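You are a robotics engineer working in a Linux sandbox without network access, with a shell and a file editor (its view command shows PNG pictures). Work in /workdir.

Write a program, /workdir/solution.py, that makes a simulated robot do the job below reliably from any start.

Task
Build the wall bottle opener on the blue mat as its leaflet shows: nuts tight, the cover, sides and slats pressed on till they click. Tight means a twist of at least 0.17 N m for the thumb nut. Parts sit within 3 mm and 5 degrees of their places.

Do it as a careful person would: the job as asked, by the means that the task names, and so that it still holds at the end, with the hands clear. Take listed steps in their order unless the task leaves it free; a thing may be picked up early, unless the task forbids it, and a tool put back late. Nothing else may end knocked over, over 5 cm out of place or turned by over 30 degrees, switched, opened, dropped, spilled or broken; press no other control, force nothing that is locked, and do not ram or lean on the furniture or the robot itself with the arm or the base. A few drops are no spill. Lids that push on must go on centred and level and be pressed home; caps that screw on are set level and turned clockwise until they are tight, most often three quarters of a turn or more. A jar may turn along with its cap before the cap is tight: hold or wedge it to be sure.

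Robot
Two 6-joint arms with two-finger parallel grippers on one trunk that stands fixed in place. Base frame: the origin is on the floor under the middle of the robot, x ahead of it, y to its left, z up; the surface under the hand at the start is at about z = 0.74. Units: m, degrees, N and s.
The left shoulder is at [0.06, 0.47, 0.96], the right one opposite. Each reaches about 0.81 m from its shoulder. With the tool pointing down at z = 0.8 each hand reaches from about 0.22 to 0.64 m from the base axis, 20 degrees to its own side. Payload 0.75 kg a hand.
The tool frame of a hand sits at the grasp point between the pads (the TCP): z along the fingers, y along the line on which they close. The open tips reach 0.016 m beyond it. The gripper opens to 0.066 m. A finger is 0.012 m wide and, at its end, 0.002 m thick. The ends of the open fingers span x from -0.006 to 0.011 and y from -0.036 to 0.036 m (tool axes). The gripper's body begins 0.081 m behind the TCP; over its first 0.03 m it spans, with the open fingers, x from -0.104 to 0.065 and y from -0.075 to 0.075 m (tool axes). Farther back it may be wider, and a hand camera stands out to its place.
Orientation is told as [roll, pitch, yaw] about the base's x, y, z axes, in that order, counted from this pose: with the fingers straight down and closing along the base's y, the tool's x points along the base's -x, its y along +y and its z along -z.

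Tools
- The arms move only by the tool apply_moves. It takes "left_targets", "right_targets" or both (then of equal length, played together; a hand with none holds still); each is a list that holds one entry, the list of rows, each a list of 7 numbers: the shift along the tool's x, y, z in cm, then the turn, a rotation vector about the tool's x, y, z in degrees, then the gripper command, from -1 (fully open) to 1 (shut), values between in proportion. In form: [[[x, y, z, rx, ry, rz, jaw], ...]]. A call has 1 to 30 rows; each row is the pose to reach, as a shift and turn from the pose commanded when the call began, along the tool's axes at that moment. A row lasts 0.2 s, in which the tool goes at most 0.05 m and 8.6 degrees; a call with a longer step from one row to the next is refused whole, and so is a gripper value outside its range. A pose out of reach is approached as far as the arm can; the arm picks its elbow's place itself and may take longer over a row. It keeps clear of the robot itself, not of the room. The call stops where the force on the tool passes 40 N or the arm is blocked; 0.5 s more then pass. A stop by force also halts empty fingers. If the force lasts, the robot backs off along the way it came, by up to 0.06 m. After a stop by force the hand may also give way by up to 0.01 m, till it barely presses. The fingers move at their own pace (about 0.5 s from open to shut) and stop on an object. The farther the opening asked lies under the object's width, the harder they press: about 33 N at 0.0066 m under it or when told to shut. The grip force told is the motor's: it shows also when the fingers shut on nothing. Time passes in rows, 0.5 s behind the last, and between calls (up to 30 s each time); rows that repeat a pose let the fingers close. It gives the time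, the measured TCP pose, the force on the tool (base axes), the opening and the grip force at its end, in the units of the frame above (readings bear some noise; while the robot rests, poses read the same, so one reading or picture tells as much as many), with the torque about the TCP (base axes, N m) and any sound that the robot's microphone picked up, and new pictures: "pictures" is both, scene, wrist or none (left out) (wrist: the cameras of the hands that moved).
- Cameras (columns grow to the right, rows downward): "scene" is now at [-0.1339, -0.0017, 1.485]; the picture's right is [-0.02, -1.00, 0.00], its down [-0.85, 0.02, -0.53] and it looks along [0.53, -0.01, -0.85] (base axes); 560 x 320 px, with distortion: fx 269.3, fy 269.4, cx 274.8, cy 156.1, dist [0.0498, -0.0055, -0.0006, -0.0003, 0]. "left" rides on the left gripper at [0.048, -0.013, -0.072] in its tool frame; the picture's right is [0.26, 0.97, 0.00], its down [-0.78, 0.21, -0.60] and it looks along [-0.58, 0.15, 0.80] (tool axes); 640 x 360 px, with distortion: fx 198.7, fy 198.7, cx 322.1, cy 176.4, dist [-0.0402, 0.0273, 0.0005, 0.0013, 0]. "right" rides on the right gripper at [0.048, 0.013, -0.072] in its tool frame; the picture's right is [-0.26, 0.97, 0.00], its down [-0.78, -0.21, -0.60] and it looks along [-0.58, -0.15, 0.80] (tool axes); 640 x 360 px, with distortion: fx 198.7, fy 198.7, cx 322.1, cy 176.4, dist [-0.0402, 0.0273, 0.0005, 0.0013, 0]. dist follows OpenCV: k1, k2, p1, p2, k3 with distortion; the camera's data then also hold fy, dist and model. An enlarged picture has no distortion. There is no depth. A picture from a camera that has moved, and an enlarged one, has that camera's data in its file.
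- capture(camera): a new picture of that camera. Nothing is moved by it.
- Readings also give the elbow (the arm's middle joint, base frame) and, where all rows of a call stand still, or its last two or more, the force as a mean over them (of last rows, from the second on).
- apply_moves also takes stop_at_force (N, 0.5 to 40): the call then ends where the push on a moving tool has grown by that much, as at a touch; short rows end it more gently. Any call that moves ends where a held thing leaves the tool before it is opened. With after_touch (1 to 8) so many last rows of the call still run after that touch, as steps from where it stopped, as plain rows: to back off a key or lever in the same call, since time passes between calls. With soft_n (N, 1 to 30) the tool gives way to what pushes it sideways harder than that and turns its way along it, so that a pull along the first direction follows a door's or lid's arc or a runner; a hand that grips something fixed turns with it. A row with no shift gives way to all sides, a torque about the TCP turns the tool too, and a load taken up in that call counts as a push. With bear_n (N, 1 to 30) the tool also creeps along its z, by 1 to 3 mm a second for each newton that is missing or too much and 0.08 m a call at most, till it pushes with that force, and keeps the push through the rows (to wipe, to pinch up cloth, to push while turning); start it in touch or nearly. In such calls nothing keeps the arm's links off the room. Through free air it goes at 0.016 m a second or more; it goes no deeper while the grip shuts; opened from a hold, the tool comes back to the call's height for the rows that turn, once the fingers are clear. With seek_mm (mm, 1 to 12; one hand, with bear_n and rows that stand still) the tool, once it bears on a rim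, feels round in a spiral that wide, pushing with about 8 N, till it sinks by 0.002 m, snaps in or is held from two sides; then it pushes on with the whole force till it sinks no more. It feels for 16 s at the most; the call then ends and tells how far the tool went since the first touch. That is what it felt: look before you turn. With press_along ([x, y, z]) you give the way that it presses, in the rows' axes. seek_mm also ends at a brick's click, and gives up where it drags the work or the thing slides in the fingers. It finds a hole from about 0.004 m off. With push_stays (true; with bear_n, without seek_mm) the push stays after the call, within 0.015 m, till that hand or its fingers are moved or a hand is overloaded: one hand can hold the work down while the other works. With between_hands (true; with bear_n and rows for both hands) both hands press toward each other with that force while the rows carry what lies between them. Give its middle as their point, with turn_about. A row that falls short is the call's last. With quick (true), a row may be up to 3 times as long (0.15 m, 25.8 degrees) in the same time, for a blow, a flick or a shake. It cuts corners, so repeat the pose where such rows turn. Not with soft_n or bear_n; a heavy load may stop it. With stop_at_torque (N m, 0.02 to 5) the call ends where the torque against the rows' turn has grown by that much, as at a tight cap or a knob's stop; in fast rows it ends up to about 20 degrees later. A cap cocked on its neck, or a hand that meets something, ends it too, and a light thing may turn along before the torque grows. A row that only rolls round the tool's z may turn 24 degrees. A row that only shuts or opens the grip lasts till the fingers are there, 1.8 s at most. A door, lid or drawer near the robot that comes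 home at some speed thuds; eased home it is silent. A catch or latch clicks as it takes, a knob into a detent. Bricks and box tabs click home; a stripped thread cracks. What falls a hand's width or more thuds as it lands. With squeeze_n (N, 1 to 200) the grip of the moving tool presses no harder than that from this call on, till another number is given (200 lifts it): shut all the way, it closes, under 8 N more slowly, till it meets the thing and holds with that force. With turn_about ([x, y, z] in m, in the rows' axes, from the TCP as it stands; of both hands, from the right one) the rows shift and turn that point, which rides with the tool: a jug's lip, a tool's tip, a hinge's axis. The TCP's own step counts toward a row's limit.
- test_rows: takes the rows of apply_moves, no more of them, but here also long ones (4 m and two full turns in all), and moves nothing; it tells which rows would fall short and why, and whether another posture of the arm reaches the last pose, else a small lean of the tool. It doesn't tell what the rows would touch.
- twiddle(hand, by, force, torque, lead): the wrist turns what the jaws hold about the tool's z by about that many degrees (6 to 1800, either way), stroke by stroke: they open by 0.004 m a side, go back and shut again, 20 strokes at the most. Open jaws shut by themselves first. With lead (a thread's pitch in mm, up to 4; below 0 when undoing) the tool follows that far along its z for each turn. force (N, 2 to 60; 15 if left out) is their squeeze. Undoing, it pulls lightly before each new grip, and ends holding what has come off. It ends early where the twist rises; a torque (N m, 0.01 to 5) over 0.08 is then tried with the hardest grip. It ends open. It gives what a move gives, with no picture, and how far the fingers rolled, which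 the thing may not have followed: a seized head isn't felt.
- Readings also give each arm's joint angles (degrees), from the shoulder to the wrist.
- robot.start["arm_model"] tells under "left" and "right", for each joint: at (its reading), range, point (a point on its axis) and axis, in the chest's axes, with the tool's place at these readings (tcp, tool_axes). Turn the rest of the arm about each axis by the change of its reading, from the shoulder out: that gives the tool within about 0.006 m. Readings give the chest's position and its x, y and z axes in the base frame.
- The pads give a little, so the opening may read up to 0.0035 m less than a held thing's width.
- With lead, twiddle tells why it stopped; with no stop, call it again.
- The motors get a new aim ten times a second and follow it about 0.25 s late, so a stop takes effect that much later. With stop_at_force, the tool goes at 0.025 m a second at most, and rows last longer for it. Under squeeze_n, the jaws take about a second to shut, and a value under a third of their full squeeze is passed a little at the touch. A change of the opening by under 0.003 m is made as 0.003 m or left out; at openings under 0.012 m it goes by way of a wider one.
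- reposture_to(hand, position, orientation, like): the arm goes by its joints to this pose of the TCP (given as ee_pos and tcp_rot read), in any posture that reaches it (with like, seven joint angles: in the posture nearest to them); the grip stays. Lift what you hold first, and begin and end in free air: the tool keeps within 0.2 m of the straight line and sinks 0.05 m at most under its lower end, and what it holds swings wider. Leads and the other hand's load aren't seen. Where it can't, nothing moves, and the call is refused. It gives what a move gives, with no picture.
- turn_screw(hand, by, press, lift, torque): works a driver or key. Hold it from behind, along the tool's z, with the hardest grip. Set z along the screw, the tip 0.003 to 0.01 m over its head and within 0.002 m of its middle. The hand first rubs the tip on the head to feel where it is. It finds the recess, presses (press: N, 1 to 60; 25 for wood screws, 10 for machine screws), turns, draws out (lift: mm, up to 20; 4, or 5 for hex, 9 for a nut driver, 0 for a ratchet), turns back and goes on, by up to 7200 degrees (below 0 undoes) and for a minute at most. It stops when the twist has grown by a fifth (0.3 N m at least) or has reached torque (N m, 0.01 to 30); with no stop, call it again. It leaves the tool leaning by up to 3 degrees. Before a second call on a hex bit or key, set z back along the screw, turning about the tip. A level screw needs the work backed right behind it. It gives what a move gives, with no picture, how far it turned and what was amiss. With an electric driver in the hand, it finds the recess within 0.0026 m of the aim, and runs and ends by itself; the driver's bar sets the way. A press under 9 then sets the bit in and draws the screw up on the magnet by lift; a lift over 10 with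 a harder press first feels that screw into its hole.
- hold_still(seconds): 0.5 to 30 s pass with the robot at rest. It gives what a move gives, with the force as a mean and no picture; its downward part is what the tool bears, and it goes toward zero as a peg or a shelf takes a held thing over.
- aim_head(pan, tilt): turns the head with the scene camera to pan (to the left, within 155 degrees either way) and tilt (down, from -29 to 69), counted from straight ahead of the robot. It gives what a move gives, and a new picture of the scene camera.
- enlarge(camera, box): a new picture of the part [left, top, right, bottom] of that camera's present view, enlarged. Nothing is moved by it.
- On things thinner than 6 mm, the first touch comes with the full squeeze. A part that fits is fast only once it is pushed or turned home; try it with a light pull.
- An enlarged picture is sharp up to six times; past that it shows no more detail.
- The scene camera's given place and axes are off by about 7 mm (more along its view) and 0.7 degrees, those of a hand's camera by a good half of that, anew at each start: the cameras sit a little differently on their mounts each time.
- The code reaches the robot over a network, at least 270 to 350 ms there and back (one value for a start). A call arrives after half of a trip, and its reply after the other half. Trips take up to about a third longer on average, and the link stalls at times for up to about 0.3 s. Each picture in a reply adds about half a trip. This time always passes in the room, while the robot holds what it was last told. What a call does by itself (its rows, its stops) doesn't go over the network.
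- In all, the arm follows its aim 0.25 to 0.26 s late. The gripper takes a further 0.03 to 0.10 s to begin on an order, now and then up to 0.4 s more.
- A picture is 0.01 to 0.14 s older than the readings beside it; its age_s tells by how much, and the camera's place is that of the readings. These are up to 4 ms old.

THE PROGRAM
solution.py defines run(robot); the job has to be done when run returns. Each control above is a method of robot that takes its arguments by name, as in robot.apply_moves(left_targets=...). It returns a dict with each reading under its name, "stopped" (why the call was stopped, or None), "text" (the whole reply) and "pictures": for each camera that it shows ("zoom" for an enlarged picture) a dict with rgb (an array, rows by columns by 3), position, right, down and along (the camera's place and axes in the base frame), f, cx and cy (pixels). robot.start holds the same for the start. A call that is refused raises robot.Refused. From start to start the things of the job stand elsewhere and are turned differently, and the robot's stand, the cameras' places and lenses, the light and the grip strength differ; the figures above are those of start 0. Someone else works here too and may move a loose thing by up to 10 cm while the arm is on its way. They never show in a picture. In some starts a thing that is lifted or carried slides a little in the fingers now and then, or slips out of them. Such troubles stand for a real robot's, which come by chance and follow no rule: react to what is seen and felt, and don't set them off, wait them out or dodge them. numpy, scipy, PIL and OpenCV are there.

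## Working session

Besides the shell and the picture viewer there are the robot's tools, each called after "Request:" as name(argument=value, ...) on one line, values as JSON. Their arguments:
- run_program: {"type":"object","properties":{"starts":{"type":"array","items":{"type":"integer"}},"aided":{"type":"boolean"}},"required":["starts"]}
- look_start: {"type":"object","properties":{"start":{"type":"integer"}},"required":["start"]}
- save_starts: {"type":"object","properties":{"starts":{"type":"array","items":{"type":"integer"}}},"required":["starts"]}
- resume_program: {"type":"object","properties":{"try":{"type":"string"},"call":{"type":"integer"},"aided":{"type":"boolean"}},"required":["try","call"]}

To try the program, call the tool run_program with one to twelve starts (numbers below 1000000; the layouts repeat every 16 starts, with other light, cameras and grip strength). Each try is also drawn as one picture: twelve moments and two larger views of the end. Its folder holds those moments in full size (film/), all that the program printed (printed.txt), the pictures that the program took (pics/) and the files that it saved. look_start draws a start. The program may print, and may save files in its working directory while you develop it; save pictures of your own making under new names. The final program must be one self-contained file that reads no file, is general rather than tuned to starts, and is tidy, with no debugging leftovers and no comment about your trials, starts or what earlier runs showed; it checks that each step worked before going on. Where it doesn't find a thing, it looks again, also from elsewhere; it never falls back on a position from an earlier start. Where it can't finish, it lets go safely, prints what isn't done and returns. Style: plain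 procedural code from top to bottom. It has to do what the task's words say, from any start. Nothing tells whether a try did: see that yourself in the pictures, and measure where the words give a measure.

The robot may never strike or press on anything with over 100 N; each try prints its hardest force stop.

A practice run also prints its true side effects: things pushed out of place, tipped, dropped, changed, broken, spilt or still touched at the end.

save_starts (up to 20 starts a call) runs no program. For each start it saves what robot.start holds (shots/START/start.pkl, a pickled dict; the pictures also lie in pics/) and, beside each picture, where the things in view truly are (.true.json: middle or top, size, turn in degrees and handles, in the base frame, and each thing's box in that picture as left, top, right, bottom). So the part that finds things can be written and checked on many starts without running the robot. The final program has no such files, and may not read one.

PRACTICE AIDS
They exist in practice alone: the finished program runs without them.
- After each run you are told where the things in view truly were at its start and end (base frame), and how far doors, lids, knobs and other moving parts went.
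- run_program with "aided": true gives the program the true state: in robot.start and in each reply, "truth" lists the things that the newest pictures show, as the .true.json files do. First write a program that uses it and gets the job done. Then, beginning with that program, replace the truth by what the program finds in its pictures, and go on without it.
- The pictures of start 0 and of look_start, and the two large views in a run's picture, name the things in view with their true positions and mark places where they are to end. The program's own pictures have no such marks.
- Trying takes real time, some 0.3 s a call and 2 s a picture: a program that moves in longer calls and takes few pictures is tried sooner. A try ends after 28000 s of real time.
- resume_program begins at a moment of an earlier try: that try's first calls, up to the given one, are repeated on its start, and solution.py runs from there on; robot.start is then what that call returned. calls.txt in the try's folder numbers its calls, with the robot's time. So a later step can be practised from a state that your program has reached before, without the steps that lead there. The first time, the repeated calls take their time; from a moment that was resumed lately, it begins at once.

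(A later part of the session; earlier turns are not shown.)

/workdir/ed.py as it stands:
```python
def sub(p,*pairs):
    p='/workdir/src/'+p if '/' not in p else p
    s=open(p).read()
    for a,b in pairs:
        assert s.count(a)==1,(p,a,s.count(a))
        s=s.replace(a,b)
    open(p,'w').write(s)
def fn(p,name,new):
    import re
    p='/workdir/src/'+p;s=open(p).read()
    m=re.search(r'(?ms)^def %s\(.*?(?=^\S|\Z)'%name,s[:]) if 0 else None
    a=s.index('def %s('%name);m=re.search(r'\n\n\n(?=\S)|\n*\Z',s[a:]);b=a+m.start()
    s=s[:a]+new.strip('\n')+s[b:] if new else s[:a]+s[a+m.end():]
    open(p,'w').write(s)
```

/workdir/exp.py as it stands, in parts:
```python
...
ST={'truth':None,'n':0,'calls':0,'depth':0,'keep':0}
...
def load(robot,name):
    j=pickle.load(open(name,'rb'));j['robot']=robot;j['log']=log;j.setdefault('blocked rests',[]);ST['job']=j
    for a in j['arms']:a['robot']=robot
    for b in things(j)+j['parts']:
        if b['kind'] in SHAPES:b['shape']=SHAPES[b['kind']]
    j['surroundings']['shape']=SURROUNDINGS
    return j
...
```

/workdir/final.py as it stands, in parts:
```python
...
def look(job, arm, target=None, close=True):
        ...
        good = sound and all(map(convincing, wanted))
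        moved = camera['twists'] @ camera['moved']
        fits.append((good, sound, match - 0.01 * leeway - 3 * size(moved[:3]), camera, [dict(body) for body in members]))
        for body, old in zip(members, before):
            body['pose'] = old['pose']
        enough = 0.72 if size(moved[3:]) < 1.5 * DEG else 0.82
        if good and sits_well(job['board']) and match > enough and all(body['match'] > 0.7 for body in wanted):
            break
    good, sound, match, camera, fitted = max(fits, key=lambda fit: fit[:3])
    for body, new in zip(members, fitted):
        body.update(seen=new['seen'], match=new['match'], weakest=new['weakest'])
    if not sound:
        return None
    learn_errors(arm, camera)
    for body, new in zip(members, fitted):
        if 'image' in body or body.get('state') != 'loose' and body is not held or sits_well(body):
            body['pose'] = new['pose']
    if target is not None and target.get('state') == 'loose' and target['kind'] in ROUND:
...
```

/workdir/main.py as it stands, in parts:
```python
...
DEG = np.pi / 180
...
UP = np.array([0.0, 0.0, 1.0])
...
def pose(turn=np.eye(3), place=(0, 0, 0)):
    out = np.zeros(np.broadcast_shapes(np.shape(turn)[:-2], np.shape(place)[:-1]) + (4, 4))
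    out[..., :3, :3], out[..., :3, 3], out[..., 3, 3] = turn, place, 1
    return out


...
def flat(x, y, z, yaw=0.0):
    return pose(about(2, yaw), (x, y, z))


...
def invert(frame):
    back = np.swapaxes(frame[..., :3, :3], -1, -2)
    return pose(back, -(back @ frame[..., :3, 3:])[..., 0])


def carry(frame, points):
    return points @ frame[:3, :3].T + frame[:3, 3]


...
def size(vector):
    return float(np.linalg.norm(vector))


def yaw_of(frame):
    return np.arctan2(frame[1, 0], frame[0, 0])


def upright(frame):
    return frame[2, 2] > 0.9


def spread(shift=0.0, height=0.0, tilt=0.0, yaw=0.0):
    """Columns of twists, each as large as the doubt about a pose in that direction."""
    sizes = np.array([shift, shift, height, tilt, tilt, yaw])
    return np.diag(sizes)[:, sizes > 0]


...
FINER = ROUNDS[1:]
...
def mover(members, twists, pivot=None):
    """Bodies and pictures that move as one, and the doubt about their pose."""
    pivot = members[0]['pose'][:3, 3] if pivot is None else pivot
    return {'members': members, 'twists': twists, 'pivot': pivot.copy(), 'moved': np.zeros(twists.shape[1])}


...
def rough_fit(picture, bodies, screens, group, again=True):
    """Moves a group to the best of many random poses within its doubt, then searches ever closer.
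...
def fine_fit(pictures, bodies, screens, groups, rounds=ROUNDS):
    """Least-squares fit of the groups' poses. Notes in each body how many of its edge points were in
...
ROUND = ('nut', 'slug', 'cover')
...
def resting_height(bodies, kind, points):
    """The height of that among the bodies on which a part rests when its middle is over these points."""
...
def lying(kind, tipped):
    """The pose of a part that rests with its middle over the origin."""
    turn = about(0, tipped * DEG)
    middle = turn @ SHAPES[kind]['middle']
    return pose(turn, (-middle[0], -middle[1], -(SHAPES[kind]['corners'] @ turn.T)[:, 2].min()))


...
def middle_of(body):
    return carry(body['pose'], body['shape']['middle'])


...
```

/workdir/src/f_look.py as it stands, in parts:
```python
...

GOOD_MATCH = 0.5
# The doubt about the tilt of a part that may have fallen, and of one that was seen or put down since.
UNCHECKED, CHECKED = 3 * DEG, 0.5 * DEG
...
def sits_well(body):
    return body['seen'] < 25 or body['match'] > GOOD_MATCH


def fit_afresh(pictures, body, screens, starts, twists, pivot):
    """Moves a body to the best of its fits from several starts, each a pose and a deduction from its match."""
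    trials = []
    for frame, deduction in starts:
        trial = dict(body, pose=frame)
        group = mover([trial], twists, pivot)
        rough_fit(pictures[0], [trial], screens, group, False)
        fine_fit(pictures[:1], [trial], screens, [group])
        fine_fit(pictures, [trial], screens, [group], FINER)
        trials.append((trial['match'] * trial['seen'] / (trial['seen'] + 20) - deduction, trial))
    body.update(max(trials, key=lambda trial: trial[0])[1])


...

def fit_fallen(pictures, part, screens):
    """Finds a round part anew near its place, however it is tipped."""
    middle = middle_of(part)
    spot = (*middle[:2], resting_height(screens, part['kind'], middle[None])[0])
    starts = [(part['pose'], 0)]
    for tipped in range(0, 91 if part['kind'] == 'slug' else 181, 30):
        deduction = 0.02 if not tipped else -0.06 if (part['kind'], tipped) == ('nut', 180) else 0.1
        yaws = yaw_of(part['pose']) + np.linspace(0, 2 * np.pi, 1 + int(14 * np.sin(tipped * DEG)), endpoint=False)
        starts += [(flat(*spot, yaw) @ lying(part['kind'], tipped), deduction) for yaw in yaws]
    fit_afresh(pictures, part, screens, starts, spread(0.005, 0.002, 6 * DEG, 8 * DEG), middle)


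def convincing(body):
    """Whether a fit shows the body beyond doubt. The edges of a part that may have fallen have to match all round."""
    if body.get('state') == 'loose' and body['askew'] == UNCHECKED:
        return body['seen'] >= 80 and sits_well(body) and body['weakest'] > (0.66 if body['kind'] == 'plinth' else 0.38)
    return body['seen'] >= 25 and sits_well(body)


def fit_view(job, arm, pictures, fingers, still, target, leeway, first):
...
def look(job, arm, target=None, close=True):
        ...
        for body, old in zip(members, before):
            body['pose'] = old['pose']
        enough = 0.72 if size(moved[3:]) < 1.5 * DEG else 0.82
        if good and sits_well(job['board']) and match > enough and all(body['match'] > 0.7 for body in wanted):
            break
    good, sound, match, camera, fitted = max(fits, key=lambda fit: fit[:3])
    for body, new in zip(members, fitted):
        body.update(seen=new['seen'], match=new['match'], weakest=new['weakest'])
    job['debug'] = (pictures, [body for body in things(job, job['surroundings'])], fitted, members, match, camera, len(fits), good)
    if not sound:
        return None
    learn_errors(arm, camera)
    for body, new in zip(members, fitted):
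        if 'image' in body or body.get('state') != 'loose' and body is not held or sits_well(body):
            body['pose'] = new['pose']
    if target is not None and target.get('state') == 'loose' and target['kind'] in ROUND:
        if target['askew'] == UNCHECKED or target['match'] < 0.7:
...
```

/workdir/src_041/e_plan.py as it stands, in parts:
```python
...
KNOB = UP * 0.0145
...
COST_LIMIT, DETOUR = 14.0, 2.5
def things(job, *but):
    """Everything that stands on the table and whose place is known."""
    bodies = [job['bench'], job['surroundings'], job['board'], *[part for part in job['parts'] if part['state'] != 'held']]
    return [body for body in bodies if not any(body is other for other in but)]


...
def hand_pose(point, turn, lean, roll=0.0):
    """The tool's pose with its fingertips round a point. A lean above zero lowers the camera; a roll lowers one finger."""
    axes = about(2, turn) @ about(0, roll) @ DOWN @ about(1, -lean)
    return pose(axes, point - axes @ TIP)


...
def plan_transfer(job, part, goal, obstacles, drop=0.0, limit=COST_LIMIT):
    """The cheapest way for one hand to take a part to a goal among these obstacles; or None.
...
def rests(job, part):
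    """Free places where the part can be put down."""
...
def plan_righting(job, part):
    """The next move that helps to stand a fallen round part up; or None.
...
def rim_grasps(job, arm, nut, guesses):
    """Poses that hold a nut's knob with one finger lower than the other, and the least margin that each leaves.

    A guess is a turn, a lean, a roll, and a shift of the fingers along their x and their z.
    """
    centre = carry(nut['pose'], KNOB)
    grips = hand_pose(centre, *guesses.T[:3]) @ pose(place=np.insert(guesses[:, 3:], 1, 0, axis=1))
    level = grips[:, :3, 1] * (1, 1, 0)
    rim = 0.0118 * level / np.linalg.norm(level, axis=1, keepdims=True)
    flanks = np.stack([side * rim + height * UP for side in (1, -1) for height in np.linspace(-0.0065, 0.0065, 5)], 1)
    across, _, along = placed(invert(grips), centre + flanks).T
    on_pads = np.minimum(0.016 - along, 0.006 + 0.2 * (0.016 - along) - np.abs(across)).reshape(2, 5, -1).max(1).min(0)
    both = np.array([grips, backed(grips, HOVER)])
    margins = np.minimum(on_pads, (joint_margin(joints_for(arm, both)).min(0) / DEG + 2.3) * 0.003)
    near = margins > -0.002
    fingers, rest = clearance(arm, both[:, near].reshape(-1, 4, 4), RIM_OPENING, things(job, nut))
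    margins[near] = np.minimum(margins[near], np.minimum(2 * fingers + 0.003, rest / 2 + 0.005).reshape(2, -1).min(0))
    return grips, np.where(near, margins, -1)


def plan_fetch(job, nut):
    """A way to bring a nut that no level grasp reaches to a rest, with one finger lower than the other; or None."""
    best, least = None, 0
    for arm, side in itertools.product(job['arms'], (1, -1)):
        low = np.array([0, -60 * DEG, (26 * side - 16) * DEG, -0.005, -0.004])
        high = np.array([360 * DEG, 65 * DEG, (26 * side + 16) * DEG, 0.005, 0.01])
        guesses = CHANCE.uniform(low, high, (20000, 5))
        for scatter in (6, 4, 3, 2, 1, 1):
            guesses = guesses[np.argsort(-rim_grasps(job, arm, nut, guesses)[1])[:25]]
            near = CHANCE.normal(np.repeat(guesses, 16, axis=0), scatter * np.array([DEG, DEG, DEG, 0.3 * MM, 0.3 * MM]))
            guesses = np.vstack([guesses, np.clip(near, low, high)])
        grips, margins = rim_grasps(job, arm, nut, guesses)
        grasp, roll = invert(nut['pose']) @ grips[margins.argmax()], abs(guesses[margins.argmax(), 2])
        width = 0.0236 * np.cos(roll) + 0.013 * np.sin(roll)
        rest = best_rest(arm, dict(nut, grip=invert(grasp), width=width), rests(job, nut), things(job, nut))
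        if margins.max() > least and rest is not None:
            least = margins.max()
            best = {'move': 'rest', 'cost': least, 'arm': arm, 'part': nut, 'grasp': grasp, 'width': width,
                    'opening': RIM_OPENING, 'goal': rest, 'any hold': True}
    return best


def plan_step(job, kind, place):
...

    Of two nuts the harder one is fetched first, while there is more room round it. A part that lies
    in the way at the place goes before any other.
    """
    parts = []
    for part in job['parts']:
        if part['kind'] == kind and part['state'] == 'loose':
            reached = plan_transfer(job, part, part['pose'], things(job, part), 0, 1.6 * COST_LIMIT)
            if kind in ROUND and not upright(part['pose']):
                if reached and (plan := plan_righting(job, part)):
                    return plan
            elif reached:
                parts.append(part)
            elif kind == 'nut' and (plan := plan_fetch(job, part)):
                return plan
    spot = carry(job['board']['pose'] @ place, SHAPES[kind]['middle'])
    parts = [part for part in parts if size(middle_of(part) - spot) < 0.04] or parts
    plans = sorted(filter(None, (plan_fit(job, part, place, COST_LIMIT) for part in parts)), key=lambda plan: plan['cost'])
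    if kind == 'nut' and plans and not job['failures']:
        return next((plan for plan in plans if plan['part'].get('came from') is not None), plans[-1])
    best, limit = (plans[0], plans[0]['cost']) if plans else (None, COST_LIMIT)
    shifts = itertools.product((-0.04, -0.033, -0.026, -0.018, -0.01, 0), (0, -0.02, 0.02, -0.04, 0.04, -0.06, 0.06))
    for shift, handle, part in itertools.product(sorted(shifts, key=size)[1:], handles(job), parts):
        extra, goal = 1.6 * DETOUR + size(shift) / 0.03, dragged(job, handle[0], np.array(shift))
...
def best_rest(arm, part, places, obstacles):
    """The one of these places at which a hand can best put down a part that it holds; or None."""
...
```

View /workdir/v/x.png

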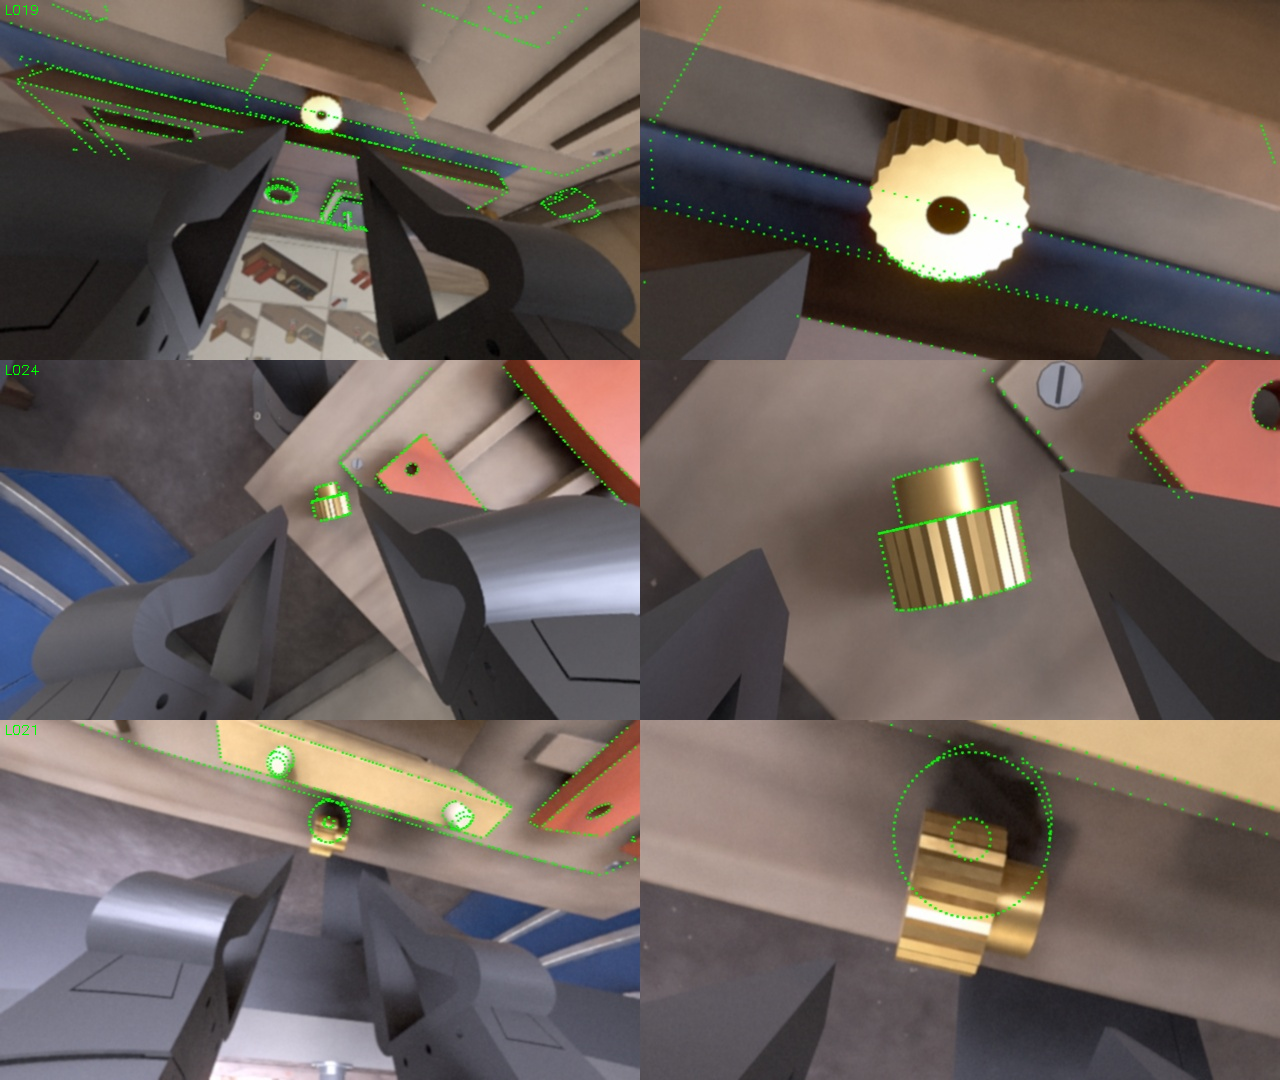

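```bash
cd /workdir; export PYTHONPATH=.:$PYTHONPATH OMP_NUM_THREADS=1; cat > /tmp/e3.py <<'EOF'
from ed import *
sub('f_look.py',
("""GOOD_MATCH = 0.5
""","""# The least match of a good fit, in all and in its weakest direction.
GOOD_MATCH, ALL_ROUND = 0.5, 0.38
"""))
fn('f_look.py','fit_afresh','''
def rating(body):
    return body['match'] * body['seen'] / (body['seen'] + 20) - 0.5 * (body['weakest'] < ALL_ROUND)


def fit_afresh(pictures, body, screens, starts, twists, pivot, least=-np.inf):
    """Moves a body to the best of its fits from several starts, each a pose and a deduction from its rating."""
    for frame, deduction in starts:
        trial = dict(body, pose=frame)
        group = mover([trial], twists, pivot)
        rough_fit(pictures[0], [trial], screens, group, False)
        fine_fit(pictures[:1], [trial], screens, [group])
        fine_fit(pictures, [trial], screens, [group], FINER)
        if rating(trial) - deduction > least:
            least = rating(trial) - deduction
            body.update(trial)
''')
fn('f_look.py','fit_fallen','''
def fit_fallen(pictures, part, screens):
    """Finds a round part anew near its place, however it is tipped. A nut on its head looks much like one that stands."""
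    kind, middle, starts = part['kind'], middle_of(part), []
    spot = (*middle[:2], resting_height(screens, kind, middle[None])[0])
    deductions = {0: 0.02, 90: 0.08, **{'nut': {60: 0.08, 180: -0.06}, 'cover': {180: 0.08}, 'slug': {}}[kind]}
    for tipped in range(0, 91 if kind == 'slug' else 181, 30):
        yaws = yaw_of(part['pose']) + np.linspace(0, 2 * np.pi, 1 + int(14 * np.sin(tipped * DEG)), endpoint=False)
        starts += [(flat(*spot, yaw) @ lying(kind, tipped), deductions.get(tipped, 0.16)) for yaw in yaws]
    fit_afresh(pictures, part, screens, starts, spread(0.005, 0.002, 6 * DEG, 8 * DEG), middle, rating(part))
''')
fn('f_look.py','convincing','''
def convincing(body):
    """Whether a fit shows the body beyond doubt. The edges of a part that may have fallen have to match all round."""
    if body.get('state') == 'loose' and (body['kind'] in ROUND or body['askew'] == UNCHECKED):
        return body['seen'] >= 80 and sits_well(body) and body['weakest'] > (0.66 if body['kind'] == 'plinth' else ALL_ROUND)
    return body['seen'] >= 25 and sits_well(body)
''')
sub('e_plan.py',
("""    centre = carry(nut['pose'], KNOB)
    grips = hand_pose(centre, *guesses.T[:3]) @ pose(place=np.insert(guesses[:, 3:], 1, 0, axis=1))
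    level = grips[:, :3, 1] * (1, 1, 0)
    rim = 0.0118 * level / np.linalg.norm(level, axis=1, keepdims=True)
    flanks = np.stack([side * rim + height * UP for side in (1, -1) for height in np.linspace(-0.0065, 0.0065, 5)], 1)
""","""    centre, axis = carry(nut['pose'], KNOB), nut['pose'][:3, 2]
    grips = hand_pose(centre, *guesses.T[:3]) @ pose(place=np.insert(guesses[:, 3:], 1, 0, axis=1))
    slant = grips[:, :3, 1] @ axis
    rim = 0.0118 * (grips[:, :3, 1] - np.outer(slant, axis)) / np.sqrt(1 - slant ** 2)[:, None]
    flanks = np.stack([side * rim + height * axis for side in (1, -1) for height in np.linspace(-0.0065, 0.0065, 5)], 1)
"""),
("""    near = margins > -0.002
""","""    near = (margins > -0.002) & (np.abs(slant) < 0.68)
"""),
("""    best, least = None, 0
    for arm, side in""","""    best, least, as_it_lies = None, 0, lying('nut', np.arccos(np.clip(nut['pose'][2, 2], -1, 1)) / DEG)
    places = [flat(*rest[:3, 3], yaw * DEG) @ as_it_lies for rest in rests(job, nut) for yaw in range(0, 360, 60)]
    for arm, side in"""),
("""        grasp, roll = invert(nut['pose']) @ grips[margins.argmax()], abs(guesses[margins.argmax(), 2])
        width = 0.0236 * np.cos(roll) + 0.013 * np.sin(roll)
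        rest = best_rest(arm, dict(nut, grip=invert(grasp), width=width), rests(job, nut), things(job, nut))
""","""        grasp = invert(nut['pose']) @ grips[margins.argmax()]
        width = 0.0236 * size(grasp[:2, 1]) + 0.013 * abs(grasp[2, 1])
        rest = best_rest(arm, dict(nut, grip=invert(grasp), width=width), places, things(job, nut))
"""),
("""            if kind in ROUND and not upright(part['pose']):
                if reached and (plan := plan_righting(job, part)):
                    return plan
            elif reached:
                parts.append(part)
            elif kind == 'nut' and (plan := plan_fetch(job, part)):
                return plan
""","""            if reached and (kind not in ROUND or upright(part['pose'])):
                parts.append(part)
            elif plan := reached and plan_righting(job, part) or kind == 'nut' and plan_fetch(job, part):
                return plan
"""))
EOF
python3 /tmp/e3.py && python3 build.py
cat > t_ff.py <<'EOF'
from exp import *
import glob,copy
ST['f']=open('/dev/null','w')
rng=np.random.default_rng(int(sys.argv[1]))
for r in sys.argv[2:]:
    f=sorted(glob.glob('runs/%s/s2_*.pkl'%r))[0];job=load(None,f)
    nuts=[p for p in job['parts'] if p['kind']=='nut']
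    far=[p for p in nuts if not plan_transfer(job,p,p['pose'],things(job,p),0,1.6*COST_LIMIT)]
    print(r,[np.round(p['pose'][:3,3]*1e3) for p in nuts],len(far),flush=True)
    for n in far[:1]:
        p0=n['pose'].copy();job['parts']=[p for p in job['parts'] if p is n or p['kind']!='nut']
        for tip in (0,180,180,90,90,90,90,60,60,60):
            n['pose']=flat(*(p0[:2,3]+rng.normal(0,.008,2)*(tip>0)),p0[2,3],rng.uniform(0,6.28))@lying('nut',tip);t=time.time()
            reached=plan_transfer(job,n,n['pose'],things(job,n),0,1.6*COST_LIMIT)
            pl=tip and reached and plan_righting(job,n);pf=None if pl else plan_fetch(job,n)
            print('  ',tip,'reached' if reached else '-','right' if pl else '-',pf and '%.1f mm slant %.0f'%(pf['cost']*1e3,np.degrees(np.arcsin(abs(pf['grasp'][2,1])))),'%.0fs'%(time.time()-t),flush=True)
EOF
(timeout 550 python3 t_ff.py 0 042_start116 040_start92 > o0.txt 2>&1 & timeout 550 python3 t_ff.py 1 040_start78 040_start68 040_start94 > o1.txt 2>&1; wait); cat o0.txt o1.txt
```

```text
042_start116 [array([667., 187., 740.]), array([524., 179., 740.])] 1
   0 - - 8.0 mm slant 10 18s
   180 reached - 5.5 mm slant 10 36s
   180 - - 5.4 mm slant 10 19s
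   90 - - 4.5 mm slant 39 12s
   90 - - 5.6 mm slant 23 13s
   90 - - 4.4 mm slant 27 11s
   90 - - 3.7 mm slant 31 10s
   60 - - 6.5 mm slant 0 13s
   60 - - 6.2 mm slant 1 8s
   60 - - 7.1 mm slant 1 15s
040_start92 [array([561., 139., 740.]), array([656., 169., 740.])] 1
   0 - - 1.9 mm slant 37 12s
   180 - - None 14s
   180 - - 0.1 mm slant 25 16s
   90 - - 0.6 mm slant 35 7s
   90 - - None 8s
   90 - - None 8s
   90 - - None 7s
   60 - - 3.6 mm slant 4 8s
   60 - - 0.6 mm slant 31 10s
   60 - - 3.3 mm slant 6 6s
040_start78 [array([501., 254., 740.]), array([678., 312., 740.])] 1
   0 - - 5.8 mm slant 25 17s
   180 - - 3.5 mm slant 13 18s
   180 - - 2.4 mm slant 14 17s
   90 - - 3.7 mm slant 8 9s
   90 - - 4.0 mm slant 22 11s
   90 - - 4.0 mm slant 17 9s
   90 - - 3.8 mm slant 35 11s
   60 - - 4.8 mm slant 35 10s
   60 - - 2.3 mm slant 22 13s
   60 - - 4.6 mm slant 39 9s
040_start68 [array([517., 181., 740.]), array([659., 189., 740.])] 1
   0 reached - 7.9 mm slant 11 16s
   180 - - 5.4 mm slant 10 18s
   180 - - 5.5 mm slant 10 17s
   90 reached right None 15s
   90 - - 6.0 mm slant 8 11s
   90 - - 5.9 mm slant 6 12s
   90 - - 5.6 mm slant 34 11s
   60 reached right None 17s
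   60 - - 8.0 mm slant 1 14s
   60 - - 6.4 mm slant 24 12s
040_start94 [array([509., 262., 740.]), array([687., 321., 740.])] 1
   0 - - 5.9 mm slant 25 17s
   180 - - 1.8 mm slant 18 19s
   180 - - 2.5 mm slant 15 17s
   90 - - 4.4 mm slant 6 11s
   90 - - 2.7 mm slant 21 9s
   90 - - 4.1 mm slant 9 8s
   90 - - 2.3 mm slant 3 9s
   60 - - 5.4 mm slant 23 8s
   60 - - 5.4 mm slant 5 14s
   60 - - 5.5 mm slant 22 8s
```

```bash
cd /workdir; export PYTHONPATH=.:$PYTHONPATH OMP_NUM_THREADS=1; cat > /tmp/e4.py <<'EOF'
from ed import *
sub('f_look.py',
("""    good, sound, match, camera, fitted = max(fits, key=lambda fit: fit[:3])
""","""    _, sound, _, camera, fitted = max(fits, key=lambda fit: fit[:3])
"""),
("fitted, members, match, camera, len(fits), good)","fitted, members, max(fits, key=lambda fit: fit[:3])[2], camera, len(fits), None)"))
EOF
python3 /tmp/e4.py && python3 build.py && cp final.py solution.py && cp -r src src_043 && python3 -c "import solution" && grep -n "log'\|debug" solution.py; awk 'length>140' solution.py | wc -l
```

```text
1
```

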